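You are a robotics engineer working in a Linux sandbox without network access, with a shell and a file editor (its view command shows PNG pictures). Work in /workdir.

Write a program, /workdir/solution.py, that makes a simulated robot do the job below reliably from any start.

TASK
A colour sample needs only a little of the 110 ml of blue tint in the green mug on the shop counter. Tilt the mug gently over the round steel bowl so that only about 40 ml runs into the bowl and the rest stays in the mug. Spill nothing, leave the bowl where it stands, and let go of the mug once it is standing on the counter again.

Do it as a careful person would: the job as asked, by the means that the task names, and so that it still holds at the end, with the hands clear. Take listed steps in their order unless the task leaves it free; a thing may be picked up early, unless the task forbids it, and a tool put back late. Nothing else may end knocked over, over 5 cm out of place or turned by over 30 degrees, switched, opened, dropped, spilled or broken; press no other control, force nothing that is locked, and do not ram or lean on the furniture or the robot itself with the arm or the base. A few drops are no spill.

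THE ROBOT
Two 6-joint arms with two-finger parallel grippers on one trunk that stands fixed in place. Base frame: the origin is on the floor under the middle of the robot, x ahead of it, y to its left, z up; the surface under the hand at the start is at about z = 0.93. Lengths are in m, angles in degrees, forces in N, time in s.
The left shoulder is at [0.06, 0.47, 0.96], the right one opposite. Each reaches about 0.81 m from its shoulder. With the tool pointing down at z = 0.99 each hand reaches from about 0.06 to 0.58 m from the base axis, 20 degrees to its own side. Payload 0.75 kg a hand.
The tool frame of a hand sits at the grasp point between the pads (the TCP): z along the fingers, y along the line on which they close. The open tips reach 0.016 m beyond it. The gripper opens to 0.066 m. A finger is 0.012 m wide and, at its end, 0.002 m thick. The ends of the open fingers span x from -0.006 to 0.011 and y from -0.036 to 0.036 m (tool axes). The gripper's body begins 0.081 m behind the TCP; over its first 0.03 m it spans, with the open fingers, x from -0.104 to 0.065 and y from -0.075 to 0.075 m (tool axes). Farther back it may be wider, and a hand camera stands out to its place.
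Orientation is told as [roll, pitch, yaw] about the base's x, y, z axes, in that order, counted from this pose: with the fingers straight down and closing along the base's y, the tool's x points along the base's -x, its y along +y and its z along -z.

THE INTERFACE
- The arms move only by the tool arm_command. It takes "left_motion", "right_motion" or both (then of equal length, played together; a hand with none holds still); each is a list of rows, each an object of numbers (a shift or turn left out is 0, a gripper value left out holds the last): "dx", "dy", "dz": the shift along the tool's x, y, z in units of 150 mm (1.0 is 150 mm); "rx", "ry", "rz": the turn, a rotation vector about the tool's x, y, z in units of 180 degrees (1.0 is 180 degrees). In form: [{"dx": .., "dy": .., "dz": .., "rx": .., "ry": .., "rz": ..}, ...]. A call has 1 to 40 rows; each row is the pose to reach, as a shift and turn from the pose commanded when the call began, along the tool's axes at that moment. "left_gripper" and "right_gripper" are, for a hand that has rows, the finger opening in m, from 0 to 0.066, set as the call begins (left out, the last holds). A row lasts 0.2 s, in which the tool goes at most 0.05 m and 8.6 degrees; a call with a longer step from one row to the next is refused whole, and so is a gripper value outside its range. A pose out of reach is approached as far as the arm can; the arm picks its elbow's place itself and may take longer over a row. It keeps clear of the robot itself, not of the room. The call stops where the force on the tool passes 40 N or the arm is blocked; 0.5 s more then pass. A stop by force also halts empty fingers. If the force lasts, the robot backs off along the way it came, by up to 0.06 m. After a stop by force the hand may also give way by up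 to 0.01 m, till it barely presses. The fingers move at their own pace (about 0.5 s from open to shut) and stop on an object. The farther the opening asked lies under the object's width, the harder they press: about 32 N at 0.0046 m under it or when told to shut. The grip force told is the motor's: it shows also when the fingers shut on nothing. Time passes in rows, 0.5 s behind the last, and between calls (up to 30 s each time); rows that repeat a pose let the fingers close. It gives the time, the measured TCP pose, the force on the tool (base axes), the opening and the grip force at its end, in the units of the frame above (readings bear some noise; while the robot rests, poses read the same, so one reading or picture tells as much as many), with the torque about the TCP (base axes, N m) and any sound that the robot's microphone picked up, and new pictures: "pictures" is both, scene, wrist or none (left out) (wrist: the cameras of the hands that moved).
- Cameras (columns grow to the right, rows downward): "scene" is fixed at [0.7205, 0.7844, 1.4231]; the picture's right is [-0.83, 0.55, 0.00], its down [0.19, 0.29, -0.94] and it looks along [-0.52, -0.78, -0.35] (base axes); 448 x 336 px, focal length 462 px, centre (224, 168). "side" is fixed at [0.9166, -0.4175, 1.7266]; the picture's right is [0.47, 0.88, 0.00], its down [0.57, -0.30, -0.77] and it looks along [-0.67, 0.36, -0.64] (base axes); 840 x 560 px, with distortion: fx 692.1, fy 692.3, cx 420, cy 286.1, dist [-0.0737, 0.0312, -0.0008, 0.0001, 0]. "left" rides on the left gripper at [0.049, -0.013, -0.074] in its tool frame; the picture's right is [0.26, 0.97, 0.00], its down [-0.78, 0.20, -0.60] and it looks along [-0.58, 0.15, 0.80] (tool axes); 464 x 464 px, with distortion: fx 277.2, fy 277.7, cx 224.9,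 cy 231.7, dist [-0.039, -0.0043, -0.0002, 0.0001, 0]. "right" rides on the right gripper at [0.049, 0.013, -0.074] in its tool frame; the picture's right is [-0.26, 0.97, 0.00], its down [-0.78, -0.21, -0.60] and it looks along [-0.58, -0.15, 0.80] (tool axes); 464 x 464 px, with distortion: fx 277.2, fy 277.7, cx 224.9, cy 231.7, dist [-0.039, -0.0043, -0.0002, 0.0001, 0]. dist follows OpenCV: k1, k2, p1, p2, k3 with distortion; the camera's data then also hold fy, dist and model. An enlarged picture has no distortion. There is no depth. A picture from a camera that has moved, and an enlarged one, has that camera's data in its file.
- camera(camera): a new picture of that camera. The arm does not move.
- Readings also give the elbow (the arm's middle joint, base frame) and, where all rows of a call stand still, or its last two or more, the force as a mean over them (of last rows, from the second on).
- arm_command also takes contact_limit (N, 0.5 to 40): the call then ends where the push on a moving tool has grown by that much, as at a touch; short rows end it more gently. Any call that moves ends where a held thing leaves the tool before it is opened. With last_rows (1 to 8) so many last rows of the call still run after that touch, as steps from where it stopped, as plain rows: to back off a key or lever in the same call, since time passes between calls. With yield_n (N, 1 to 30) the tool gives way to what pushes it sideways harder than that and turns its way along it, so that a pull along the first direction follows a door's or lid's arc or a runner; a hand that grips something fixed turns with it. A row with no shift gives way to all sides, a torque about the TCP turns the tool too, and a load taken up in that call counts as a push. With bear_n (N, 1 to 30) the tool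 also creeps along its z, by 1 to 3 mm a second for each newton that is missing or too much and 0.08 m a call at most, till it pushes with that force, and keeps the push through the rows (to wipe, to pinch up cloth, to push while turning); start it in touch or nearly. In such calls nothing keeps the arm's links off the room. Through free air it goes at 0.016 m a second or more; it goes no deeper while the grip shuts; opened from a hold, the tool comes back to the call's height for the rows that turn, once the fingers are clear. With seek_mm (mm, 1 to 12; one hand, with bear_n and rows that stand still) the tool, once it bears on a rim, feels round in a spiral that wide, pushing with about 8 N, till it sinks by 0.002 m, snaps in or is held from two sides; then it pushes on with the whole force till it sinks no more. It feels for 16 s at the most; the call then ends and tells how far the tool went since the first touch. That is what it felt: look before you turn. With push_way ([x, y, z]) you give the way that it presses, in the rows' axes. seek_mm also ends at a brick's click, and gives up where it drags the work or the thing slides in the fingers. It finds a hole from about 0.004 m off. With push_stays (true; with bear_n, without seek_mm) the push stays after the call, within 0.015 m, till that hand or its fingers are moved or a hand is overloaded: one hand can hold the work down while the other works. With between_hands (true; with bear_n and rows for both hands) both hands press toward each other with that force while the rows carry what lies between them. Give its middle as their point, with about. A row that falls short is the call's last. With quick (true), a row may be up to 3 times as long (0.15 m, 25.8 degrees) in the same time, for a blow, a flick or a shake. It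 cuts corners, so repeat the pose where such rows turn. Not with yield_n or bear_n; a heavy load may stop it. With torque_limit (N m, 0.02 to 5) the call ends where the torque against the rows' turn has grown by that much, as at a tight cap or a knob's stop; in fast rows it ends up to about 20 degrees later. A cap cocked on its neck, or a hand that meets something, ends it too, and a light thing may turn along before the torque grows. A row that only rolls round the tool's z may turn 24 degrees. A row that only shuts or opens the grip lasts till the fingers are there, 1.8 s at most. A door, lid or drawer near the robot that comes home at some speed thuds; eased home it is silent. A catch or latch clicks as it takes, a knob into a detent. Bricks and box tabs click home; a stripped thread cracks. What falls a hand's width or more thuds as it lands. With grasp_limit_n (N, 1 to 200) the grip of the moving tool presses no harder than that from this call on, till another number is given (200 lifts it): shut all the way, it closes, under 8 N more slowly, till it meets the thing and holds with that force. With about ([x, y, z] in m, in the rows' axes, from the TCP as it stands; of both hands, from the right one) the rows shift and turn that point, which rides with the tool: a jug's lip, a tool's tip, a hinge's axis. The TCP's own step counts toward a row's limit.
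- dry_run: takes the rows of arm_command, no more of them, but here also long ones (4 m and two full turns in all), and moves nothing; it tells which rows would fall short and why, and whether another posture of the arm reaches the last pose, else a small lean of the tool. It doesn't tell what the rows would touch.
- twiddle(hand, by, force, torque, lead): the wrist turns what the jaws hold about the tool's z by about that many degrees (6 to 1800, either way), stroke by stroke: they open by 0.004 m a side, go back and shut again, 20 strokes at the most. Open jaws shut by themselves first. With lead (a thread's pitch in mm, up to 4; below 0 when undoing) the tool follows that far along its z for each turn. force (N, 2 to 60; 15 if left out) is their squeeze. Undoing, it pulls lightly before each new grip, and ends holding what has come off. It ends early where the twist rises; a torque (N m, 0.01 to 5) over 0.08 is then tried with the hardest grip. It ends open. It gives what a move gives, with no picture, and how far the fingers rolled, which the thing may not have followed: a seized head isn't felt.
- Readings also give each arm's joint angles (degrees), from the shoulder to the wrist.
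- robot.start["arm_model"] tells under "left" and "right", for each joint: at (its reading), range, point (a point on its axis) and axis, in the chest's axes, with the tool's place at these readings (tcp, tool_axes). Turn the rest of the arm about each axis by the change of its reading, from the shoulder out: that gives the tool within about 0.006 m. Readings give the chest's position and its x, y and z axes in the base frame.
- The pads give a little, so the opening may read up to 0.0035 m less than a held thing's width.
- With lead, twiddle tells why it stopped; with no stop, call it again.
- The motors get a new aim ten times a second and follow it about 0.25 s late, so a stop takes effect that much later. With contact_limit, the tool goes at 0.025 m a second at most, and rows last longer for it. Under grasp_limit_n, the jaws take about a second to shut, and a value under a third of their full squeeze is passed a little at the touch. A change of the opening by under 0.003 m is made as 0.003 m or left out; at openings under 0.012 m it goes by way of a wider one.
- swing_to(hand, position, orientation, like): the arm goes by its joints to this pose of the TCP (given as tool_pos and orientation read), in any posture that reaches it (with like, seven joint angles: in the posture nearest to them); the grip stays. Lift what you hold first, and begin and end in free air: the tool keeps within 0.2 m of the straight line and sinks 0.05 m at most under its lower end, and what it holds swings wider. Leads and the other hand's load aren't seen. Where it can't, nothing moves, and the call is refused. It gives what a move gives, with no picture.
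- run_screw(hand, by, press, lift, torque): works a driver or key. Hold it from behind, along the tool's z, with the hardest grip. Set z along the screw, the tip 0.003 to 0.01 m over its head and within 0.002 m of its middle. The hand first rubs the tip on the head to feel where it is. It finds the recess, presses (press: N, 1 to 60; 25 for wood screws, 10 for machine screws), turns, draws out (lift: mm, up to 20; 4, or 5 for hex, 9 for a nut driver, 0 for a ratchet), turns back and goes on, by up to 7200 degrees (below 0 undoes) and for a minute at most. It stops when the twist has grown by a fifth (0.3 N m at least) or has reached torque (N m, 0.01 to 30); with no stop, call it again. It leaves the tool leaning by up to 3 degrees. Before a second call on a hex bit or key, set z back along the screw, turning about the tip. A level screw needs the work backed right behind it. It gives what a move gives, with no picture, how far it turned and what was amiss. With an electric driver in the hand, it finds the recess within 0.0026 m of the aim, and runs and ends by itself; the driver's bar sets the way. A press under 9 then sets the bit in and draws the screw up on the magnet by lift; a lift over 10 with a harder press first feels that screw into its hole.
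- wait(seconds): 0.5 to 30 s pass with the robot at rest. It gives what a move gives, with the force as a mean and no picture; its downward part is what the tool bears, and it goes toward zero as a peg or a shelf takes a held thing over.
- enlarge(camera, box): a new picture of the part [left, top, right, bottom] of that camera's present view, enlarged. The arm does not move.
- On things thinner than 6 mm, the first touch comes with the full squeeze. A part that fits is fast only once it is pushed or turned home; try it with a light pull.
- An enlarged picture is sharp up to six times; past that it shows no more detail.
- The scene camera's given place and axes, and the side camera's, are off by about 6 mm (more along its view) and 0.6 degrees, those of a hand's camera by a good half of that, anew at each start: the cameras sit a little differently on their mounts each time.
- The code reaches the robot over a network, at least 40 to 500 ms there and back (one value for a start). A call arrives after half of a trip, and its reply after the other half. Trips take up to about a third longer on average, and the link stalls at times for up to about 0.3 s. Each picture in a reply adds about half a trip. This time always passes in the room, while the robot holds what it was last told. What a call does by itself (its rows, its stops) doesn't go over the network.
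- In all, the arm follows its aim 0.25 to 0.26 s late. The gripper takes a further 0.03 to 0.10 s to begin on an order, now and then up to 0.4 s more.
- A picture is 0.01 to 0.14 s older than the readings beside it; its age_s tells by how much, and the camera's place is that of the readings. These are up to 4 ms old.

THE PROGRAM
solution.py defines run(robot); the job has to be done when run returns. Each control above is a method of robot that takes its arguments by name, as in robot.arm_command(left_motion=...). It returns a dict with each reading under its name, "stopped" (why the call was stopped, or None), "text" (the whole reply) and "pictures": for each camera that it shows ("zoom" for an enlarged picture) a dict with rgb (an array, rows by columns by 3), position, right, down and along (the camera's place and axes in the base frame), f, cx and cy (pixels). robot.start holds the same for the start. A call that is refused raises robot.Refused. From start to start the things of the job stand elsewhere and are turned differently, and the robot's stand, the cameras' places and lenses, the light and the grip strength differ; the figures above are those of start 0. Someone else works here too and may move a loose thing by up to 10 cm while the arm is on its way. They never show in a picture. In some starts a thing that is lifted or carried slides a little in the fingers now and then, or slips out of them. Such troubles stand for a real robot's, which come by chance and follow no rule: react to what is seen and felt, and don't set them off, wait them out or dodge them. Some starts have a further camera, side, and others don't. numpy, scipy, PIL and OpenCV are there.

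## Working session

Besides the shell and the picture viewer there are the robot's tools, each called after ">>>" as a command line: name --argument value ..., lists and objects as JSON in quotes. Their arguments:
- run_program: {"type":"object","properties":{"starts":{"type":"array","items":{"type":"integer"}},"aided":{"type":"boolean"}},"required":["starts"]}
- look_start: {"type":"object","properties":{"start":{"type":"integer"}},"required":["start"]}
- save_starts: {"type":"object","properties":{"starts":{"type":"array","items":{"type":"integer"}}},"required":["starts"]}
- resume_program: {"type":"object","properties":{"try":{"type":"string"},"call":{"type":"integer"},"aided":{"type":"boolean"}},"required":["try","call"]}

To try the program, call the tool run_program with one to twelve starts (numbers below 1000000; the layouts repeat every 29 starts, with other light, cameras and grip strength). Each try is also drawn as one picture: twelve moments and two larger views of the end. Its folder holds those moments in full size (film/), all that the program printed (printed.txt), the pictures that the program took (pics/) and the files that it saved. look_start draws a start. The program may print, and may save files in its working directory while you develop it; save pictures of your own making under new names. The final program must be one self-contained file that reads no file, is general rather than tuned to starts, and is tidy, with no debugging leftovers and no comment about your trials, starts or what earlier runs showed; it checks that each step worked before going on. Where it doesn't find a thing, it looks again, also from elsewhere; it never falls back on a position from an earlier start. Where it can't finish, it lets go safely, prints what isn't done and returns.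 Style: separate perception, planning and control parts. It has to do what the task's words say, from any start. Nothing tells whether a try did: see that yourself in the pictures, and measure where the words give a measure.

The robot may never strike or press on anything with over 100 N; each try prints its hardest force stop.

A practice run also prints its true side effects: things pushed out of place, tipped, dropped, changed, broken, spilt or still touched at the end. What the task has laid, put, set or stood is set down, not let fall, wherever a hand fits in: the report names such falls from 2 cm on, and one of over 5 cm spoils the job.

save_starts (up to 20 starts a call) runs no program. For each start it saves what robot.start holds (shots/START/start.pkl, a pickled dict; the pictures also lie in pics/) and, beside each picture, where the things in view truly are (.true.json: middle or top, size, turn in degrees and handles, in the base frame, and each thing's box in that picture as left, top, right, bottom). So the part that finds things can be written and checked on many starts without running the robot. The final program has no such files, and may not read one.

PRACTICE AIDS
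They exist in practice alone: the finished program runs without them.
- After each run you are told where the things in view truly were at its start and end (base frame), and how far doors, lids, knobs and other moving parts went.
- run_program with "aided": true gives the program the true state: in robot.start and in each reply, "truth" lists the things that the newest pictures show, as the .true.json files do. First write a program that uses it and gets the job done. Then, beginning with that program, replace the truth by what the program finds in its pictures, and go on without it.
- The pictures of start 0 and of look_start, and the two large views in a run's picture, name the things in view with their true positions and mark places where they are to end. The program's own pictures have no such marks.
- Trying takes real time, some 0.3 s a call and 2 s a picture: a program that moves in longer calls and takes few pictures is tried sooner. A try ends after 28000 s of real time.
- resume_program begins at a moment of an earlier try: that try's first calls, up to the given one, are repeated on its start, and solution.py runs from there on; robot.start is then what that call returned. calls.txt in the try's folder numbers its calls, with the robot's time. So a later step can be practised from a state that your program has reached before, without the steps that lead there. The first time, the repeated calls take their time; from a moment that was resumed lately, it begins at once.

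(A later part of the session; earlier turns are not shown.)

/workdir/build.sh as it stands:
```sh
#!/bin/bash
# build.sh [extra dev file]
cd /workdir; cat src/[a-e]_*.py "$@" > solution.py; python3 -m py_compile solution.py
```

```bash
cd /workdir; cat src/e_job*; cat dev/trace.py dev/e12.py
```

```text
# --------------------------------------------------------------------------
# Control: the job
# --------------------------------------------------------------------------

# Where the cameras are aimed in a search: x, and y counted toward the hand's own side.
SEARCH_TARGETS = [(0.42, 0.15), (0.38, 0.35), (0.42, -0.08), (0.3, 0.1), (0.4, 0.58), (0.56, 0.2)]
ROUNDS = 12
POUR_STEPS = 25
NEAR_HEAD = -0.003            # of the tint just before it runs
MOST_HEAD = 0.006             # beyond this it would gush
RUN_ON = 2.5                  # what still runs out while the mug is tilted back
LIP_TOLERANCE = 0.01
TOP_UP_FROM = 6.0             # a shortfall in the standing mug for which it is taken up again


class NotFound(Exception):
    """A thing shows from nowhere."""


class Job:
    def __init__(self, robot):
        self.robot = robot
        self.hands = [Hand(robot, side) for side in ("left", "right")]
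        self.bowl = None              # the middle of its rim
        self.watch = {}               # for each hand, where it aimed to see the bowl and what it saw
        self.mug = None               # its pose on the counter
        self.edge = None              # the x of the counter's near edge
        self.volume = None            # what is in the mug
        self.rest = None              # what is to stay in it
        self.relay_worth = RELAY_WORTH
        self.touched = False
        self.tilted = False

    def other(self, hand):
        return self.hands[hand is self.hands[0]]

    # Finding the things

    def search(self, vessel, hands):
        for x, y in SEARCH_TARGETS:
            for hand in hands:
                hand.swing(lookout(hand.arm, np.array([x, y * np.sign(hand.arm.shoulder[1]), vessel.rim_z])))
                seen = hand.find(vessel)
                if seen:
                    return seen.place
        raise NotFound(f"the {vessel.name} was not found")

    def watch_bowl(self, hand, place):
        """Aim this hand's camera at the bowl, and note what it sees."""
        self.watch.pop(hand, None)
        for offset in ([0, 0, 0], [0, 0, -0.05], [-0.05, 0, 0], [0.05, 0, 0]):
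            post = lookout(hand.arm, place + offset)
            hand.swing(post)
            seen = hand.find(BOWL)
            if seen and np.linalg.norm(seen.place - place) < 0.12:
                self.watch[hand] = post, seen
                return

    def locate_bowl(self):
        """Fix the bowl's place from both sides."""
        place = self.search(BOWL, self.hands) if self.bowl is None else self.bowl
        for _ in range(3):
            for hand in self.hands:
                self.watch_bowl(hand, place)
            sightings = [seen for _, seen in self.watch.values()]
            if not sightings:
                place = self.search(BOWL, self.hands)
            elif np.linalg.norm(sightings[0].place - sightings[-1].place) < 0.05:
                self.bowl = fuse(sightings)
                return
        raise Trouble("the cameras do not agree on the bowl's place")

    def bowl_has_moved(self, hand):
        """Check the bowl with the free hand's camera, and follow it if someone has moved it.  None if it is hidden."""
        post, before = self.watch.get(hand, (hand.pose, None))
        seen = hand.sight(BOWL, before.raw_place if before else self.bowl, least=0.4) or hand.find(BOWL)
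        if not seen or np.linalg.norm(seen.place - self.bowl) > 0.14:
            return None
        move = (seen.raw_place - before.raw_place) * [1, 1, 0] if before else seen.place - self.bowl
        if (angle_between(seen.raw_place - seen.camera, before.raw_place - seen.camera) < 1.2 if before
                else np.linalg.norm(move) < 0.025):
            return False
        self.bowl, self.watch[hand] = self.bowl + move, (post, seen)
        return True

    def make_room_for(self, hand):
        idle = self.other(hand)
        idle.swing(self.watch[idle][0] if idle in self.watch else lookout(idle.arm, self.bowl))

    def inspect_mug(self, hand=None):
        """Look down into the standing mug for its pose and contents.  Returns the hand that looked."""
        place = self.search(MUG, self.hands) if self.mug is None else self.mug[:3, 3]
        for attempt in range(6):
            nearest = sorted(self.hands, key=lambda one: (one is not hand, np.linalg.norm(one.arm.shoulder - place)))
            options = [(one, pose) for one in nearest for pose in overlooks(one.arm, place)]
            if not options:
                break
            looker, pose = options[attempt % len(options)]
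            self.make_room_for(looker)
            looker.swing(pose)
            gauge = looker.gauge_standing()
            if not gauge:
                seen = looker.find(MUG)
                place = seen.place if seen else self.search(MUG, nearest)
                continue
            mug, volume, edge = gauge
            aimed, place = place, mug[:3, 3]
            if np.linalg.norm((place - aimed)[:2]) < 0.035:
                self.mug, self.volume = standing(place, bearing(mug[:3, 0])), volume
                for one in self.hands:
                    one.arm.load = MUG_MASS + volume / 1000
                if not self.touched:
                    self.edge = edge
                if not self.tilted:
                    self.rest = self.volume - DOSE
                return looker
        raise NotFound("the standing mug's handle and contents could not be made out")

    # Moving the mug

    def plan(self):
        """Choose a hand and a hold, from a look at the mug with that hand's own camera."""
        hand = plan = None
        for _ in range(3):
            looker = self.inspect_mug(hand)
            plan = plan_job([one.arm for one in self.hands], self.mug, self.bowl, self.edge,
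                            pour_tilts(self.volume, self.rest), self.relay_worth) or plan
            hand = next(one for one in self.hands if one.side == plan.arm.side) if plan else self.other(looker)
            if hand is looker:
                break
        if not plan:
            raise Trouble("no arm reaches both the mug and the bowl")
        self.make_room_for(hand)
        return hand, plan

    def carry(self, hand, goal, firmly=True):
        """Take the mug to this pose, with an eye on how it sits in the fingers; `firmly` gives up if it has slid far."""
        _, mugs = carry(hand.arm, hand.hold, hand.mug, goal, self.bowl)
        rows = np.concatenate([[0], np.cumsum(rows_between(mugs @ hand.hold, STEADY))])
        ends = np.searchsorted(rows, np.linspace(0, rows[-1], int(rows[-1] / 9) + 2)).clip(max=len(mugs) - 1)
        for first, last in zip(ends, ends[1:]):
            if firmly and hand.has_slid():
                raise Trouble("the mug has slid in the fingers")
            if last > first:
                hand.bring(mugs[first:last + 1], STEADY)
                hand.check_hold()
        hand.move(goal @ hand.hold, GENTLE)

    def set_down(self, hand, home, near, firmly=False):
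        spot = plan_set_down(hand.arm, hand.hold, hand.mug, home, near, self.bowl)
        if rows_between(np.array([hand.mug, spot]), (0.04, 15.0))[0] > 1:
            self.carry(hand, lifted(spot), firmly)
        self.mug = standing(spot[:3, 3], bearing(spot[:3, 0]))
        hand.stand_mug(spot)

    # Pouring

    def lip_is_off(self, hand):
        """Check the held mug against the bowl with the free hand's camera, and note by how much the arm misses."""
        watcher = self.other(hand)
        if watcher not in self.watch:
            return False
        expected = shift(self.watch[watcher][1].raw_place - self.bowl) @ hand.mug
        seen = watcher.sight_held(expected)
        if seen is None or np.linalg.norm((seen - expected)[:3, 3]) > 0.06:
            return False
        miss = (seen - expected)[:3, 3] * [1, 1, 0]
        if np.linalg.norm(miss - hand.arm.miss) < LIP_TOLERANCE:
            return False
        hand.arm.miss = miss
        return True

    def stage(self, hand, tilts):
        """Bring the lip over the bowl at the first tilt.  Returns the stance."""
        self.bowl_has_moved(self.other(hand))
        for _ in range(5):
            plan = plan_pour(hand.arm.relaxed(MOST_SLACK), hand.hold, hand.mug, self.bowl, tilts)
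            if not plan:
                break
            stance = plan[1]
            self.carry(hand, pouring(stance, tilts[0], hand.hold, self.bowl))
            reach = hand.arm.margin(pouring(stance, tilts[1:], hand.hold, self.bowl) @ hand.hold)
            if not self.bowl_has_moved(self.other(hand)) and not self.lip_is_off(hand) and reach > -MOST_SLACK - 1:
                return stance
        self.relay_worth = 1 / RELAY_WORTH
        raise Trouble("the mug could not be brought over the bowl")

    def tilt_to(self, hand, stance, tilt, pace=GENTLE):
        if hand.has_slid():
            raise Trouble("the mug has slid in the fingers")
        hand.move(pouring(stance, tilt, hand.hold, self.bowl) @ hand.hold, pace)

    def pour(self, hand):
        """Tilt in ever smaller steps while the meter follows the tint, and tilt back when the rest is left."""
        tilts = pour_tilts(self.volume, self.rest)
        stance = self.stage(hand, tilts)
        try:
            tilt = tilt_for(self.volume, NEAR_HEAD) - Meter(hand, self.volume).tilt
            tilt += angle_between(hand.mug[:3, 2], UP)
            self.tilted = True
            self.tilt_to(hand, stance, tilt)
            self.robot.wait(seconds=1.0)
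            meter = Meter(hand, self.volume)
            for _ in range(POUR_STEPS):
                due = self.volume - self.rest
                if due < RUN_ON:
                    break
                step = max(np.clip((due - 7) / 9, 0.3, 2.5), 0.5 * (tilt_for(self.volume, POUR_HEAD) - meter.tilt))
                tilt += min(step, tilt_for(self.volume, MOST_HEAD) - meter.tilt)
                self.tilt_to(hand, stance, tilt)
                self.volume = meter.read()
        finally:
            if hand.hold is not None:
                back = np.linspace(angle_between(hand.mug[:3, 2], UP), tilts[0], 8)
                hand.bring(pouring(stance, back, hand.hold, self.bowl), CAREFUL)
        hand.check_hold()

    # The whole

    def work_round(self):
        """Pick the mug up once, to stand it nearer or to pour.  Returns whether the dose is then in the bowl."""
        self.locate_bowl()
        hand, plan = self.plan()
        if self.volume < self.rest + TOP_UP_FROM:
            return True
        self.touched = True
        hand.pick(self.mug, plan.hold)
        if plan.relay is not None:
            self.bowl_has_moved(self.other(hand))
            relay = shift((hand.home[2, 3] - MUG.rim_z) * UP) @ plan.relay
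            self.set_down(hand, relay, relay, firmly=True)
            self.relay_worth = 0.01
            return False
        self.pour(hand)
        self.set_down(hand, hand.home, hand.home)
        self.inspect_mug(hand)
        return self.volume < self.rest + TOP_UP_FROM

    def free(self, hand):
        """Stand a held mug on the nearest free place of the counter, and draw the fingers off it."""
        for _ in range(ROUNDS):
            try:
                if hand.hold is not None:
                    hand.grip(0.0)
                    hand.check_hold()
                    self.set_down(hand, hand.home, hand.mug)
                elif hand.at_mug:
                    hand.withdraw()
            except Trouble as trouble:
                print(f"While freeing the hand, {trouble}.")

    def park(self, hand):
        try:
            if hand.at_mug:
                print(f"The {hand.side} hand could not be freed from the mug.")
            else:
                hand.swing(lookout(hand.arm, hand.arm.shoulder + [0.4, 0, 0]))
        except Trouble as trouble:
            print(f"While drawing back, {trouble}.")

    def run(self):
        done = False
        for _ in range(ROUNDS):
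            try:
                done = self.work_round()
            except Trouble as trouble:
                print(f"Beginning anew: {trouble}.")
            except NotFound as trouble:
                print(f"Giving up: {trouble}.")
                break
            for hand in self.hands:
                self.free(hand)
            if done or any(hand.at_mug for hand in self.hands):
                break
        for hand in self.hands:
            self.park(hand)
        poured = self.rest + DOSE - self.volume if self.tilted else 0.0
        print(f"{'Done' if done else 'Not done'}: about {poured:.0f} ml of {DOSE:.0f} ml have been poured.")


def run(robot):
    Job(robot).run()


# ---- dev tracing ----
import pickle, traceback
np.set_printoptions(precision=3, suppress=True, linewidth=170)
LOG=[]; STATE={}
class Proxy:
    def __init__(s,r): s.r=r; s.start=r.start; s.Refused=r.Refused
    def __getattr__(s,n):
        f=getattr(s.r,n)
        def g(**k):
            o=f(**k)
            if o.get('time_s') is not None: STATE['t']=o['time_s']
            if 'truth' in o and n in('camera','enlarge'):
                T=o['truth']; STATE['truth']=T['things'] if isinstance(T,dict) else T
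            if n=='arm_command':
                for side in('left','right'):
                    if side+'_motion' in k and 'job' in STATE:
                        h=STATE['job'].hands[side=='right']
                        LOG.append(dict(tag='cmd',side=side,t=o['time_s'],F=o[side+'_ft_force'],M=o[side+'_moment'],q0=h.joints,aim0=h.aim,pose0=h.pose,rows=k[side+'_motion'],pose=pose_from_reading(o,side),drift=h.drift,stopped=o['stopped'],text=o['text'] if o['stopped'] else '',held=h.hold is not None))
                    if side+'_motion' in k: STATE['F']=max(STATE.get('F',0),np.linalg.norm(o[side+'_ft_force']))
            return o
        return g
def P(*a): print('%4.0f'%STATE.get('t',0),*a)
def tmug():
    t=[t for t in STATE.get('truth',[]) if t['name']=='mug']; return t[0] if t else None
def keep(tag,v,**k):
    LOG.append(dict(tag=tag,rgb=v.rgb.astype(np.uint8),pose=v.pose,focal=v.focal,centre=v.centre,lens=v.lens,truth=tmug(),t=STATE.get('t'),**k))
def holdtxt(h):
    G=h.hold; r=level(bearing(G[:3,3])); t=np.cross(UP,r)
    return 'r%.1f d%.1f lean %.1f/%.1f az%.0f w%.1f'%(1e3*np.hypot(*G[:2,3]),-1e3*G[2,3],np.degrees(np.arcsin(G[:3,2]@t)),np.degrees(np.arcsin(G[:3,2]@r)),bearing(G[:3,3]),h.opening*1e3)
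def wrapm(cls,name,after):
    f=getattr(cls,name)
    def g(*a,**k):
        o=f(*a,**k); after(o,*a,**k); return o
    setattr(cls,name,g)
def _ch(o,h):
    t=tmug(); keep('hold',o,mug=h.mug,tool=h.pose,side=h.side)
    P('  hold',holdtxt(h),'tilt %.1f'%angle_between(h.mug[:3,2],UP),'true',t and t['tilt'],'F%.0f'%STATE.pop('F',0),'q',h.joints.round().astype(int))
wrapm(Hand,'check_hold',_ch)
wrapm(Job,'locate_bowl',lambda o,j:P('bowl',j.bowl,[s.place[:2] for _,s in j.watch.values()]))
wrapm(Job,'bowl_has_moved',lambda o,j,h:P('bowlcheck same') if o is False else P('BOWL','MOVED' if o else 'HIDDEN',j.bowl))
wrapm(Job,'inspect_mug',lambda o,j,*a:P('mug',o.side,j.mug[:2,3],'hdl %.0f V %.1f rest %.1f'%(bearing(j.mug[:3,0]),j.volume,j.rest)))
wrapm(Job,'plan',lambda o,j:P('plan',o[0].side,'score %.1f az %.0f'%(o[1].score,bearing(o[1].hold[:3,3])),o[1].relay is not None and (o[1].relay[:2,3],round(bearing(o[1].relay[:3,0])))))
wrapm(Job,'stage',lambda o,j,h,t:P('stance lip %.0f heading %.0f inset %.0f'%(wrap(o.lip-bearing(h.hold[:3,3])),o.heading,1e3*np.linalg.norm(o.inset)),t.round()))
def _ms(o,m,sway,reach):
    LOG[-1].update(tag='meter',sway=sway,Vin=m.volume,mhold=m.hold,opening=m.hand.opening,surf=o,mtilt=m.tilt)
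wrapm(Meter,'measure',_ms)
wrapm(Meter,'__init__',lambda o,m,*a:P('METER tilt %.1f bias %.1f up'%(m.tilt,m.bias),np.degrees(m.up[:2]).round(1)))
wrapm(Meter,'read',lambda o,m:P('V %.1f tilt %.1f head %.1f'%(o,m.tilt,1e3*head_for(o,m.tilt))))
_ft=fit_standing_tint
def fit_standing_tint(view,mug):
    g=_ft(view,mug); keep('stand',view,mug=mug,out=g)
    return g
_rf=Hand.refit
def _refit(h,mug,reach,sway):
    v,m=_rf(h,mug,reach,sway)
    if h.hold is None:
        keep('servo',v,mug=m,guess=mug,tool=h.pose)
        P('  servo',None if m is None else ((m[:3,3]-mug[:3,3])*1e3).round(),None if m is None else 'lean %.1f'%angle_between(m[:3,2],UP),'F%.0f'%STATE.pop('F',0))
    return v,m
Hand.refit=_refit
def run(robot):
    import io,contextlib
    f=io.StringIO(); j=STATE['job']=Job(Proxy(robot))
    try:
        with contextlib.redirect_stdout(f): j.run()
    except Exception: f.write(traceback.format_exc())
    open('full.txt','w').write(f.getvalue()); pickle.dump(LOG,open('log.pkl','wb'))
    L=f.getvalue().splitlines(); last=None
    for l in L:
        w=l.split()
        if l[:4].strip().isdigit() and w[1]=='V': last=l; continue
        if l[:4].strip().isdigit() and w[1] not in('mug','plan','stance','BOWL') or w[1:3]==['BOWL','lip']: continue
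        if last: print(last); last=None
        print(l[:130])
_lr=likeliest_rim
def likeliest_rim(view,mug,reach):
    g=_lr(view,mug,reach); keep('coarse',view,mug=mug,out=g); return g
_sh=Hand.sight_held
def _sh2(h,mug):
    lc=Hand.look_closely; vs=[]
    def lc2(s,*a): v=lc(s,*a); vs.append(v); return v
    Hand.look_closely=lc2
    try: o=_sh(h,mug)
    finally: Hand.look_closely=lc
    j=STATE['job']; o2=j.other(h)
    keep('fine',vs[-1],mug=mug,out=o,guess=LOG[-1]['out'],held=o2.mug,bowl=j.bowl,raw=j.watch[h][1].raw_place,side=o2.side)
    P('BOWL lip',None if o is None else ((o-mug)[:3,3]*1e3).round(),'coarse',((LOG[-1]['guess']-mug)[:3,3]*1e3).round())
    return o
Hand.sight_held=_sh2
_ji=Job.__init__
def _ji2(j,r): _ji(j,r); STATE['job']=j
Job.__init__=_ji2
```

```bash
cd /workdir; ./build.sh dev/trace.py dev/e12.py; cp -r src dev/src_v7; echo built
```

```text
built
```

>>> run_program --starts '[215,216,217,218,219,220,221,222,223,224,225,239]'

```text
start 215: the program ran to its end; ended at 151 s after 94 calls; force stops 0; side effects: none; picture: runs/028_start215/film.png
truly, at the start (base frame, m): mug middle [0.43, 0.236, 0.977], turned -77.0 degrees; cleaner bowl middle [0.405, -0.096, 0.965], turned 153.0 degrees; wool cone middle [0.625, 0.393, 0.99], turned 0.0 degrees; coat button middle [0.61, -0.46, 0.937], turned 0.0 degrees; coat button middle [0.61, -0.42, 0.937], turned 0.0 degrees; coat button middle [0.61, -0.38, 0.937], turned 0.0 degrees; ribbon reel middle [0.625, 0.538, 0.944], turned 0.0 degrees; coat button middle [0.61, -0.34, 0.937], turned 0.0 degrees; button dish middle [0.635, -0.4, 0.941], turned 90.0 degrees; coin middle [0.635, -0.547, 0.935], turned 0.0 degrees; coin dish middle [0.635, -0.547, 0.938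], turned 0.0 degrees; wool cone middle [0.625, 0.278, 0.99], turned 0.0 degrees; coat button middle [0.66, -0.46, 0.937], turned 0.0 degrees; coat button middle [0.66, -0.42, 0.937], turned 0.0 degrees; ribbon reel middle [0.625, 0.653, 0.944], turned 0.0 degrees; coat button middle [0.66, -0.38, 0.937], turned 0.0 degrees
truly, at the end (base frame, m): mug middle [0.433, 0.238, 0.977], turned -67.0 degrees; cleaner bowl middle [0.405, -0.096, 0.965], turned 153.0 degrees
truly, parts that move: wool winder crank turns from 0 (shut) to 360 (open) degrees: -0 at the start, -0 to -0 on the way, -0 at the end; wool winder turntable turns from 0 (shut) to 360 (open) degrees: -0 at the start, -0 to -0 on the way, -0 at the end; eyelet press ram slides from 0 (shut) to 37 (open) mm: 0 at the start, 0 to 0 on the way, 0 at the end; eyelet press punch slides from 0 (shut) to 10 (open) mm: -0 at the start, -0 to -0 on the way, -0 at the end; eyelet press lever turns from 0 (shut) to 55 (open) degrees: -0 at the start, -0 to -0 on the way, -0 at the end; button press lever turns from 0 (shut) to 55 (open) degrees: -0 at the start, -0 to -0 on the way, -0 at the end
  30 mug left [0.426 0.253] hdl -74 V 99.4 rest 59.4
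  30 plan left score 7.0 az 160 False
  67 stance lip 123 heading 170 inset 12 [51. 58. 64. 70. 76.]
 102 V 59.7 tilt 74.7 head 4.0
 138 mug left [0.426 0.254] hdl -64 V 53.8 rest 59.4
Done: about 46 ml of 40 ml have been poured.

start 216: the program ran to its end; ended at 124 s after 95 calls; force stops 0; side effects: none; picture: runs/028_start216/film.png
truly, at the start (base frame, m): mug middle [0.375, 0.067, 0.977], turned -169.0 degrees; cleaner bowl middle [0.307, -0.056, 0.965], turned 89.0 degrees; ribbon reel middle [0.543, 0.475, 0.944], turned 0.0 degrees; ribbon reel middle [0.543, 0.36, 0.944], turned 0.0 degrees; button blank middle [0.563, -0.46, 0.937], turned 0.0 degrees; button blank middle [0.563, -0.4, 0.937], turned 0.0 degrees; coat button middle [0.56, -0.59, 0.937], turned 0.0 degrees; blank dish middle [0.585, -0.425, 0.941], turned 90.0 degrees; coat button middle [0.56, -0.63, 0.937], turned 0.0 degrees; leather disc middle [0.606, -0.46, 0.935], turned 0.0 degrees; leather disc middle [0.606, -0.4, 0.935], turned 0.0 degrees; coat button middle [0.56, -0.67, 0.937], turned 0.0 degrees; wool cone middle [0.543, 0.215, 0.99], turned 0.0 degrees; coat button middle [0.61, -0.59, 0.937], turned 0.0 degrees; button dish middle [0.585, -0.65, 0.941], turned 90.0 degrees; coat button middle [0.61, -0.63, 0.937], turned 0.0 degrees
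truly, at the end (base frame, m): mug middle [0.376, 0.065, 0.977], turned -153.0 degrees; cleaner bowl middle [0.307, -0.056, 0.965], turned 89.0 degrees
truly, parts that move: wool winder crank turns from 0 (shut) to 360 (open) degrees: -0 at the start, -0 to -0 on the way, -0 at the end; ribbon meter crank turns from 0 (shut) to 360 (open) degrees: -0 at the start, -0 to -0 on the way, -0 at the end; wool winder turntable turns from 0 (shut) to 360 (open) degrees: -0 at the start, -0 to -0 on the way, -0 at the end
  25 mug left [0.39  0.072] hdl -168 V 101.5 rest 61.5
  25 plan left score 12.3 az -100 False
  63 stance lip 155 heading 210 inset 41 [51. 57. 63. 69. 76.]
  84 V 62.9 tilt 71.0 head 1.4
 111 mug left [0.389 0.073] hdl -154 V 61.7 rest 61.5
Done: about 40 ml of 40 ml have been poured.

start 217: the program ran to its end; ended at 133 s after 89 calls; force stops 0; side effects: none; picture: runs/028_start217/film.png
truly, at the start (base frame, m): mug middle [0.348, 0.364, 0.977], turned 175.0 degrees; cleaner bowl middle [0.346, 0.02, 0.965], turned 121.0 degrees; button blank middle [0.563, -0.46, 0.937], turned 0.0 degrees; button blank middle [0.563, -0.4, 0.937], turned 0.0 degrees; coat button middle [0.56, -0.59, 0.937], turned 0.0 degrees; blank dish middle [0.585, -0.425, 0.941], turned 90.0 degrees; coat button middle [0.56, -0.63, 0.937], turned 0.0 degrees; leather disc middle [0.606, -0.46, 0.935], turned 0.0 degrees; leather disc middle [0.606, -0.4, 0.935], turned 0.0 degrees; coat button middle [0.56, -0.67, 0.937], turned 0.0 degrees; coat button middle [0.61, -0.59, 0.937], turned 0.0 degrees; wool cone middle [0.575, 0.35, 0.99], turned 0.0 degrees; button dish middle [0.585, -0.65, 0.941], turned 90.0 degrees; coat button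 middle [0.61, -0.63, 0.937], turned 0.0 degrees; wool cone middle [0.575, 0.235, 0.99], turned 0.0 degrees; coat button middle [0.56, -0.71, 0.937], turned 0.0 degrees
truly, at the end (base frame, m): mug middle [0.35, 0.361, 0.977], turned 178.0 degrees; cleaner bowl middle [0.346, 0.02, 0.965], turned 121.0 degrees; button blank middle [0.563, -0.46, 0.937], turned 0.0 degrees; wool cone middle [0.575, 0.35, 0.99], turned 0.0 degrees
truly, parts that move: ribbon meter crank turns from 0 (shut) to 360 (open) degrees: -0 at the start, -0 to -0 on the way, -0 at the end; ribbon meter zero key slides from 0 (shut) to 3 (open) mm: -0 at the start, -0 to -0 on the way, -0 at the end; ribbon pinch lever turns from 0 (shut) to 60 (open) degrees: 0 at the start, 0 to 0 on the way, 0 at the end; ribbon meter turntable turns from 0 (shut) to 360 (open) degrees: -0 at the start, -0 to -0 on the way, -0 at the end; wool winder crank turns from 0 (shut) to 360 (open) degrees: -0 at the start, -0 to -0 on the way, -0 at the end; wool winder turntable turns from 0 (shut) to 360 (open) degrees: -0 at the start, -0 to -0 on the way, -0 at the end
  24 mug left [0.373 0.359] hdl 172 V 100.9 rest 60.9
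  24 plan left score 12.5 az -60 False
  57 stance lip 155 heading 220 inset 0 [51. 57. 63. 70. 76.]
  87 V 62.5 tilt 74.1 head 4.0
 120 mug left [0.374 0.358] hdl 176 V 60.2 rest 60.9
Done: about 41 ml of 40 ml have been poured.

start 218: the program ran to its end; ended at 166 s after 92 calls; force stops 0; side effects: none; picture: runs/028_start218/film.png
truly, at the start (base frame, m): mug middle [0.437, 0.279, 0.977], turned 69.0 degrees; cleaner bowl middle [0.408, -0.03, 0.965], turned 104.0 degrees; button blank middle [0.613, -0.46, 0.937], turned 0.0 degrees; button blank middle [0.613, -0.4, 0.937], turned 0.0 degrees; coat button middle [0.61, -0.59, 0.937], turned 0.0 degrees; blank dish middle [0.635, -0.425, 0.941], turned 90.0 degrees; coat button middle [0.61, -0.63, 0.937], turned 0.0 degrees; leather disc middle [0.656, -0.46, 0.935], turned 0.0 degrees; wool cone middle [0.625, 0.218, 0.99], turned 0.0 degrees; leather disc middle [0.656, -0.4, 0.935], turned 0.0 degrees; coat button middle [0.61, -0.67, 0.937], turned 0.0 degrees; wool cone middle [0.625, 0.333, 0.99], turned 0.0 degrees; coat button middle [0.66, -0.59, 0.937], turned 0.0 degrees; button dish middle [0.635, -0.65, 0.941], turned 90.0 degrees
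truly, at the end (base frame, m): mug middle [0.437, 0.278, 0.977], turned 68.0 degrees; cleaner bowl middle [0.408, -0.03, 0.965], turned 104.0 degrees
truly, parts that move: ribbon meter crank turns from 0 (shut) to 360 (open) degrees: -0 at the start, -0 to -0 on the way, -0 at the end; ribbon meter turntable turns from 0 (shut) to 360 (open) degrees: -0 at the start, -0 to -0 on the way, -0 at the end; wool winder crank turns from 0 (shut) to 360 (open) degrees: -0 at the start, -0 to -0 on the way, -0 at the end; wool winder turntable turns from 0 (shut) to 360 (open) degrees: -0 at the start, -0 to -0 on the way, -0 at the end; eyelet press lever turns from 0 (shut) to 55 (open) degrees: -0 at the start, -0 to -0 on the way, -0 at the end
  32 mug left [0.431 0.256] hdl 70 V 92.4 rest 52.4
  32 plan left score 10.8 az 60 False
  76 stance lip 155 heading 200 inset 0 [53. 59. 65. 71. 78.]
 111 V 53.9 tilt 75.1 head 3.2
 151 mug left [0.431 0.254] hdl 70 V 51.5 rest 52.4
Done: about 41 ml of 40 ml have been poured.

start 219: the program ran to its end; ended at 218 s after 153 calls; force stops 0; side effects: none; picture: runs/028_start219/film.png
truly, at the start (base frame, m): mug middle [0.332, 0.042, 0.977], turned -42.0 degrees; cleaner bowl middle [0.302, -0.202, 0.965], turned 171.0 degrees; ribbon reel middle [0.531, 0.475, 0.944], turned 0.0 degrees; ribbon reel middle [0.531, 0.36, 0.944], turned 0.0 degrees; wool cone middle [0.531, 0.215, 0.99], turned 0.0 degrees; leather luggage tag middle [0.57, -0.245, 0.931], turned 90.0 degrees; brass eyelet middle [0.585, -0.124, 0.936], turned 0.0 degrees; eyelet dish middle [0.585, -0.1, 0.941], turned 90.0 degrees; brass eyelet middle [0.585, -0.078, 0.936], turned 0.0 degrees; button blank middle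 [0.563, -0.4, 0.937], turned 0.0 degrees
truly, at the end (base frame, m): mug middle [0.322, -0.083, 0.977], turned -39.0 degrees; cleaner bowl middle [0.302, -0.202, 0.965], turned 171.0 degrees; ribbon reel middle [0.531, 0.475, 0.944], turned 0.0 degrees; ribbon reel middle [0.531, 0.36, 0.944], turned 0.0 degrees
truly, parts that move: wool winder crank turns from 0 (shut) to 360 (open) degrees: -0 at the start, -0 to -0 on the way, -0 at the end; eyelet press lever turns from 0 (shut) to 55 (open) degrees: -0 at the start, -0 to -0 on the way, -0 at the end
  27 mug left [0.327 0.063] hdl -44 V 109.3 rest 69.3
  27 plan left score 8.3 az 100 (array([ 0.314, -0.064]), -40)
  79 mug right [ 0.303 -0.075] hdl -42 V 110.2 rest 70.2
  79 plan right score 9.9 az -70 False
 130 stance lip -153 heading 140 inset 22 [49. 56. 62. 68. 74.]
 167 V 72.3 tilt 73.9 head 5.6
 207 mug right [ 0.304 -0.075] hdl -44 V 67.3 rest 70.2
Done: about 43 ml of 40 ml have been poured.

start 220: the program ran to its end; ended at 281 s after 170 calls; force stops 0; side effects: none; picture: runs/028_start220/film.png
truly, at the start (base frame, m): mug middle [0.338, 0.181, 0.977], turned -105.0 degrees; cleaner bowl middle [0.316, -0.095, 0.965], turned 159.0 degrees; wool cone middle [0.468, 0.2, 0.99], turned 0.0 degrees; wool cone middle [0.468, 0.315, 0.99], turned 0.0 degrees; coat button middle [0.56, -0.49, 0.937], turned 0.0 degrees; coat button middle [0.56, -0.53, 0.937], turned 0.0 degrees; coat button middle [0.56, -0.57, 0.937], turned 0.0 degrees; button blank middle [0.563, -0.36, 0.937], turned 0.0 degrees; coat button middle [0.56, -0.61, 0.937], turned 0.0 degrees; button dish middle [0.585, -0.55, 0.941], turned 90.0 degrees; coat button middle [0.61, -0.49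, 0.937], turned 0.0 degrees; button blank middle [0.563, -0.3, 0.937], turned 0.0 degrees; coat button middle [0.61, -0.53, 0.937], turned 0.0 degrees; blank dish middle [0.585, -0.325, 0.941], turned 90.0 degrees; leather disc middle [0.606, -0.36, 0.935], turned 0.0 degrees; coat button middle [0.61, -0.57, 0.937], turned 0.0 degrees
truly, at the end (base frame, m): mug middle [0.316, 0.048, 0.977], turned -124.0 degrees; cleaner bowl middle [0.316, -0.095, 0.965], turned 159.0 degrees; ribbon reel middle [0.468, 0.46, 0.944], turned 0.0 degrees; wool cone middle [0.468, 0.315, 0.99], turned 0.0 degrees; wool cone middle [0.468, 0.2, 0.99], turned 0.0 degrees
truly, parts that move: wool winder crank turns from 0 (shut) to 360 (open) degrees: -0 at the start, -0 to -0 on the way, -0 at the end; ribbon meter crank turns from 0 (shut) to 360 (open) degrees: -0 at the start, -0 to -0 on the way, -0 at the end; wool winder turntable turns from 0 (shut) to 360 (open) degrees: -0 at the start, -0 to -0 on the way, -0 at the end; eyelet press lever turns from 0 (shut) to 55 (open) degrees: -0 at the start, -0 to -0 on the way, -0 at the end
  26 mug left [0.331 0.189] hdl -104 V 84.6 rest 44.6
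  26 plan left score 8.7 az 180 False
Beginning anew: the mug could not be brought over the bowl.
  73 mug left [0.332 0.191] hdl -98 V 85.1 rest 45.1
  73 plan left score 15.9 az 130 (array([0.323, 0.066]), -130)
 139 mug left [0.317 0.071] hdl -118 V 85.0 rest 45.0
 154 mug right [0.333 0.065] hdl -116 V 86.4 rest 46.4
 154 plan right score 10.2 az 60 False
 202 stance lip -155 heading 150 inset 27 [54. 60. 66. 73. 79.]
 228 V 48.5 tilt 76.1 head 2.9
 270 mug right [0.331 0.049] hdl -120 V 44.0 rest 46.4
Done: about 42 ml of 40 ml have been poured.

start 221: the program ran to its end; ended at 169 s after 105 calls; force stops 0; side effects: none; picture: runs/028_start221/film.png
truly, at the start (base frame, m): mug middle [0.476, 0.119, 0.977], turned -167.0 degrees; cleaner bowl middle [0.368, -0.093, 0.965], turned -90.0 degrees; coat button middle [0.61, -0.48, 0.937], turned 0.0 degrees; coat button middle [0.61, -0.44, 0.937], turned 0.0 degrees; coat button middle [0.61, -0.52, 0.937], turned 0.0 degrees; ribbon reel middle [0.625, 0.442, 0.944], turned 0.0 degrees; coat button middle [0.61, -0.56, 0.937], turned 0.0 degrees; ribbon reel middle [0.625, 0.557, 0.944], turned 0.0 degrees; button dish middle [0.635, -0.5, 0.941], turned 90.0 degrees; wool cone middle [0.625, 0.297, 0.99], turned 0.0 degrees; button blank middle [0.613, -0.31, 0.937], turned 0.0 degrees; coat button middle [0.66, -0.48, 0.937], turned 0.0 degrees; coat button middle [0.66, -0.44, 0.937], turned 0.0 degrees; coat button middle [0.66, -0.52, 0.937], turned 0.0 degrees; coat button middle [0.66, -0.56, 0.937], turned 0.0 degrees; coin middle [0.635, -0.647, 0.935], turned 0.0 degrees
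truly, at the end (base frame, m): mug middle [0.477, 0.113, 0.977], turned -155.0 degrees; cleaner bowl middle [0.368, -0.093, 0.965], turned -90.0 degrees
truly, parts that move: wool winder crank turns from 0 (shut) to 360 (open) degrees: -0 at the start, -0 to -0 on the way, -0 at the end; wool winder turntable turns from 0 (shut) to 360 (open) degrees: -0 at the start, -0 to -0 on the way, -0 at the end; eyelet press lever turns from 0 (shut) to 55 (open) degrees: -0 at the start, -0 to -0 on the way, -0 at the end; eyelet press punch slides from 0 (shut) to 10 (open) mm: -0 at the start, -0 to -0 on the way, -0 at the end; ribbon meter crank turns from 0 (shut) to 360 (open) degrees: -0 at the start, -0 to -0 on the way, -0 at the end; eyelet press ram slides from 0 (shut) to 37 (open) mm: 0 at the start, 0 to 0 on the way, 0 at the end
  30 mug left [0.498 0.126] hdl -164 V 84.3 rest 44.3
  30 plan left score 10.5 az -80 False
  78 stance lip 140 heading 180 inset 27 [54. 61. 67. 73. 80.]
 115 V 44.3 tilt 77.4 head 3.2
 155 mug left [0.497 0.122] hdl -154 V 42.6 rest 44.3
Done: about 42 ml of 40 ml have been poured.

start 222: the program ran to its end; ended at 139 s after 104 calls; force stops 0; side effects: none; picture: runs/028_start222/film.png
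truly, at the start (base frame, m): mug middle [0.467, 0.193, 0.977], turned 51.0 degrees; cleaner bowl middle [0.474, -0.048, 0.965], turned 119.0 degrees; button blank middle [0.613, -0.45, 0.937], turned 0.0 degrees; button blank middle [0.613, -0.51, 0.937], turned 0.0 degrees; ribbon reel middle [0.625, 0.45, 0.944], turned 0.0 degrees; ribbon reel middle [0.625, 0.565, 0.944], turned 0.0 degrees; blank dish middle [0.635, -0.475, 0.941], turned 90.0 degrees; wool cone middle [0.625, 0.305, 0.99], turned 0.0 degrees; coat button middle [0.61, -0.64, 0.937], turned 0.0 degrees; leather disc middle [0.656, -0.45, 0.935], turned 0.0 degrees; leather disc middle [0.656, -0.51, 0.935], turned 0.0 degrees; leather luggage tag middle [0.62, -0.295, 0.931], turned 90.0 degrees; coat button middle [0.61, -0.68, 0.937], turned 0.0 degrees
truly, at the end (base frame, m): mug middle [0.471, 0.194, 0.977], turned 51.0 degrees; cleaner bowl middle [0.474, -0.048, 0.965], turned 119.0 degrees
truly, parts that move: ribbon meter crank turns from 0 (shut) to 360 (open) degrees: -0 at the start, -0 to -0 on the way, -0 at the end; wool winder crank turns from 0 (shut) to 360 (open) degrees: -0 at the start, -0 to -0 on the way, -0 at the end; ribbon meter turntable turns from 0 (shut) to 360 (open) degrees: -0 at the start, -0 to -0 on the way, -0 at the end; wool winder turntable turns from 0 (shut) to 360 (open) degrees: -0 at the start, -0 to -0 on the way, -0 at the end; eyelet press lever turns from 0 (shut) to 55 (open) degrees: -0 at the start, -0 to -0 on the way, -0 at the end; eyelet press ram slides from 0 (shut) to 37 (open) mm: 0 at the start, 0 to 0 on the way, 0 at the end; eyelet press punch slides from 0 (shut) to 10 (open) mm: -0 at the start, -0 to -0 on the way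, -0 at the end
  22 mug left [0.458 0.185] hdl 50 V 86.1 rest 46.1
  22 plan left score 8.9 az 80 False
  60 stance lip 140 heading 180 inset 22 [54. 60. 67. 73. 79.]
  92 V 44.3 tilt 77.9 head 3.6
 126 mug left [0.463 0.186] hdl 50 V 41.7 rest 46.1
Done: about 44 ml of 40 ml have been poured.

start 223: the program ran to its end; ended at 223 s after 148 calls; force stops 0; side effects: none; picture: runs/028_start223/film.png
truly, at the start (base frame, m): mug middle [0.365, 0.187, 0.977], turned 66.0 degrees; cleaner bowl middle [0.447, -0.209, 0.965], turned 54.0 degrees; ribbon reel middle [0.542, 0.525, 0.944], turned 0.0 degrees; ribbon reel middle [0.542, 0.41, 0.944], turned 0.0 degrees; wool cone middle [0.542, 0.265, 0.99], turned 0.0 degrees; coat button middle [0.61, -0.54, 0.937], turned 0.0 degrees; button blank middle [0.613, -0.41, 0.937], turned 0.0 degrees; coat button middle [0.61, -0.58, 0.937], turned 0.0 degrees; button blank middle [0.613, -0.35, 0.937], turned 0.0 degrees; coat button middle [0.61, -0.62, 0.937], turned 0.0 degrees; blank dish middle [0.635, -0.375, 0.941], turned 90.0 degrees; button dish middle [0.635, -0.6, 0.941], turned 90.0 degrees; leather disc middle [0.656, -0.41, 0.935], turned 0.0 degrees; coat button middle [0.61, -0.66, 0.937], turned 0.0 degrees; coat button middle [0.66, -0.54, 0.937], turned 0.0 degrees; coat button middle [0.66, -0.58, 0.937], turned 0.0 degrees
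truly, at the end (base frame, m): mug middle [0.395, 0.024, 0.977], turned 61.0 degrees; cleaner bowl middle [0.447, -0.209, 0.965], turned 54.0 degrees
truly, parts that move: wool winder crank turns from 0 (shut) to 360 (open) degrees: -0 at the start, -0 to -0 on the way, -0 at the end; button press lever turns from 0 (shut) to 55 (open) degrees: -0 at the start, -0 to -0 on the way, -0 at the end; tare key slides from 0 (shut) to 3 (open) mm: -0 at the start, -0 to -0 on the way, -0 at the end
  25 mug left [0.363 0.173] hdl 62 V 81.5 rest 41.5
  25 plan left score 5.8 az 60 (array([0.386, 0.03 ]), 50)
  75 mug left [0.385 0.028] hdl 50 V 81.3 rest 41.3
  89 mug right [0.381 0.027] hdl 54 V 81.8 rest 41.8
  89 plan right score 8.8 az -130 False
 138 stance lip -154 heading 120 inset 12 [55. 61. 68. 74. 80.]
 169 V 43.0 tilt 79.3 head 4.4
 212 mug right [0.385 0.01 ] hdl 62 V 40.7 rest 41.8
Done: about 41 ml of 40 ml have been poured.

start 224: the program ran to its end; ended at 231 s after 140 calls; force stops 0; side effects: none; picture: runs/028_start224/film.png
truly, at the start (base frame, m): mug middle [0.495, 0.131, 0.977], turned -172.0 degrees; cleaner bowl middle [0.464, -0.108, 0.965], turned 130.0 degrees; coat button middle [0.66, -0.49, 0.937], turned 0.0 degrees; coat button middle [0.66, -0.53, 0.937], turned 0.0 degrees; coat button middle [0.66, -0.57, 0.937], turned 0.0 degrees; button blank middle [0.663, -0.36, 0.937], turned 0.0 degrees; wool cone middle [0.632, 0.2, 0.99], turned 0.0 degrees; coat button middle [0.66, -0.61, 0.937], turned 0.0 degrees
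truly, at the end (base frame, m): mug middle [0.411, 0.007, 0.977], turned -157.0 degrees; cleaner bowl middle [0.464, -0.108, 0.965], turned 130.0 degrees
truly, parts that move: wool winder crank turns from 0 (shut) to 360 (open) degrees: -0 at the start, -0 to -0 on the way, -0 at the end; wool winder turntable turns from 0 (shut) to 360 (open) degrees: -0 at the start, -0 to -0 on the way, -0 at the end; ribbon meter crank turns from 0 (shut) to 360 (open) degrees: -0 at the start, -0 to -0 on the way, -0 at the end; eyelet press lever turns from 0 (shut) to 55 (open) degrees: -0 at the start, -0 to -0 on the way, -0 at the end; eyelet press ram slides from 0 (shut) to 37 (open) mm: 0 at the start, 0 to 0 on the way, 0 at the end; button press lever turns from 0 (shut) to 55 (open) degrees: -0 at the start, -0 to -0 on the way, -0 at the end; eyelet press punch slides from 0 (shut) to 10 (open) mm: -0 at the start, -0 to -0 on the way, -0 at the end
  24 mug left [0.515 0.13 ] hdl -172 V 99.5 rest 59.5
  24 plan left score 5.4 az -110 (array([0.421, 0.015]), -160)
  80 mug left [0.425 0.015] hdl -156 V 99.1 rest 59.1
  95 mug right [0.425 0.024] hdl -154 V 98.8 rest 58.8
  95 plan right score 2.9 az 90 False
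 145 stance lip -155 heading 130 inset 16 [52. 58. 64. 70. 76.]
 178 V 60.8 tilt 74.9 head 4.3
 219 mug right [0.427 0.016] hdl -158 V 59.6 rest 58.8
Done: about 39 ml of 40 ml have been poured.

start 225: the program ran to its end; ended at 169 s after 111 calls; force stops 0; side effects: none; picture: runs/028_start225/film.png
truly, at the start (base frame, m): mug middle [0.375, 0.155, 0.977], turned -46.0 degrees; cleaner bowl middle [0.323, -0.097, 0.965], turned -27.0 degrees; button blank middle [0.563, -0.45, 0.937], turned 0.0 degrees; button blank middle [0.563, -0.51, 0.937], turned 0.0 degrees; wool cone middle [0.575, 0.226, 0.99], turned 0.0 degrees; wool cone middle [0.575, 0.111, 0.99], turned 0.0 degrees; blank dish middle [0.585, -0.475, 0.941], turned 90.0 degrees; leather disc middle [0.606, -0.45, 0.935], turned 0.0 degrees; coat button middle [0.56, -0.64, 0.937], turned 0.0 degrees; leather disc middle [0.606, -0.51, 0.935], turned 0.0 degrees; leather luggage tag middle [0.57, -0.295, 0.931], turned 90.0 degrees; coat button middle [0.56, -0.68, 0.937], turned 0.0 degrees; coat button middle [0.61, -0.64, 0.937], turned 0.0 degrees; coat button middle [0.56, -0.72, 0.937], turned 0.0 degrees; ribbon reel middle [0.575, 0.371, 0.944], turned 0.0 degrees; button dish middle [0.585, -0.7, 0.941], turned 90.0 degrees
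truly, at the end (base frame, m): mug middle [0.377, 0.156, 0.977], turned -39.0 degrees; cleaner bowl middle [0.323, -0.097, 0.965], turned -27.0 degrees
truly, parts that move: ribbon meter crank turns from 0 (shut) to 360 (open) degrees: -0 at the start, -0 to -0 on the way, -0 at the end; wool winder crank turns from 0 (shut) to 360 (open) degrees: -0 at the start, -0 to -0 on the way, -0 at the end; wool winder turntable turns from 0 (shut) to 360 (open) degrees: -0 at the start, -0 to -0 on the way, -0 at the end
  30 mug left [0.368 0.171] hdl -48 V 79.0 rest 39.0
  30 plan left score 10.2 az 150 False
  75 stance lip 140 heading 180 inset 14 [55. 62. 68. 75. 81.]
 118 V 41.4 tilt 80.1 head 4.6
 155 mug left [0.368 0.171] hdl -40 V 33.8 rest 39.0
Done: about 45 ml of 40 ml have been poured.

start 239: the program ran to its end; ended at 467 s after 241 calls; force stops 3, the hardest at 40 N; side effects: none; picture: runs/028_start239/film.png
truly, at the start (base frame, m): mug middle [0.512, 0.189, 0.977], turned 84.0 degrees; cleaner bowl middle [0.436, -0.102, 0.965], turned -34.0 degrees; coat button middle [0.66, -0.49, 0.937], turned 0.0 degrees; coat button middle [0.66, -0.53, 0.937], turned 0.0 degrees; ribbon reel middle [0.675, 0.516, 0.944], turned 0.0 degrees; coat button middle [0.66, -0.57, 0.937], turned 0.0 degrees; ribbon reel middle [0.675, 0.401, 0.944], turned 0.0 degrees; button blank middle [0.663, -0.36, 0.937], turned 0.0 degrees; coat button middle [0.66, -0.61, 0.937], turned 0.0 degrees
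truly, at the end (base frame, m): mug middle [0.44, 0.031, 0.977], turned -3.0 degrees; cleaner bowl middle [0.421, -0.099, 0.965], turned -31.0 degrees
truly, parts that move: wool winder crank turns from 0 (shut) to 360 (open) degrees: -0 at the start, -0 to -0 on the way, -0 at the end; wool winder turntable turns from 0 (shut) to 360 (open) degrees: -0 at the start, -0 to -0 on the way, -0 at the end; ribbon meter crank turns from 0 (shut) to 360 (open) degrees: -0 at the start, -0 to -0 on the way, -0 at the end; eyelet press lever turns from 0 (shut) to 55 (open) degrees: -0 at the start, -0 to -0 on the way, -0 at the end; eyelet press ram slides from 0 (shut) to 37 (open) mm: 0 at the start, 0 to 0 on the way, 0 at the end
  34 mug left [0.502 0.173] hdl 88 V 79.2 rest 39.2
  34 plan left score 4.4 az -80 (array([0.412, 0.173]), 90)
 111 mug left [0.403 0.173] hdl 94 V 79.2 rest 39.2
 111 plan left score 6.4 az 60 False
Beginning anew: the left arm was stopped: stopped in row 2 (left hand): the force on the tool passed its limit at 40 N (the readin
While freeing the hand, the left arm was stopped: stopped in row 7 (left hand): the force on the tool passed its limit at 40 N (th
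 249 mug left [0.413 0.038] hdl -2 V 78.6 rest 38.6
 249 plan left score 8.8 az 70 False
 332 stance lip 139 heading 180 inset 34 [55. 62. 68. 75. 81.]
 393 V 40.4 tilt 77.2 head 2.2
 452 mug left [0.416 0.04 ] hdl -2 V 40.2 rest 38.6
Done: about 38 ml of 40 ml have been poured.
```

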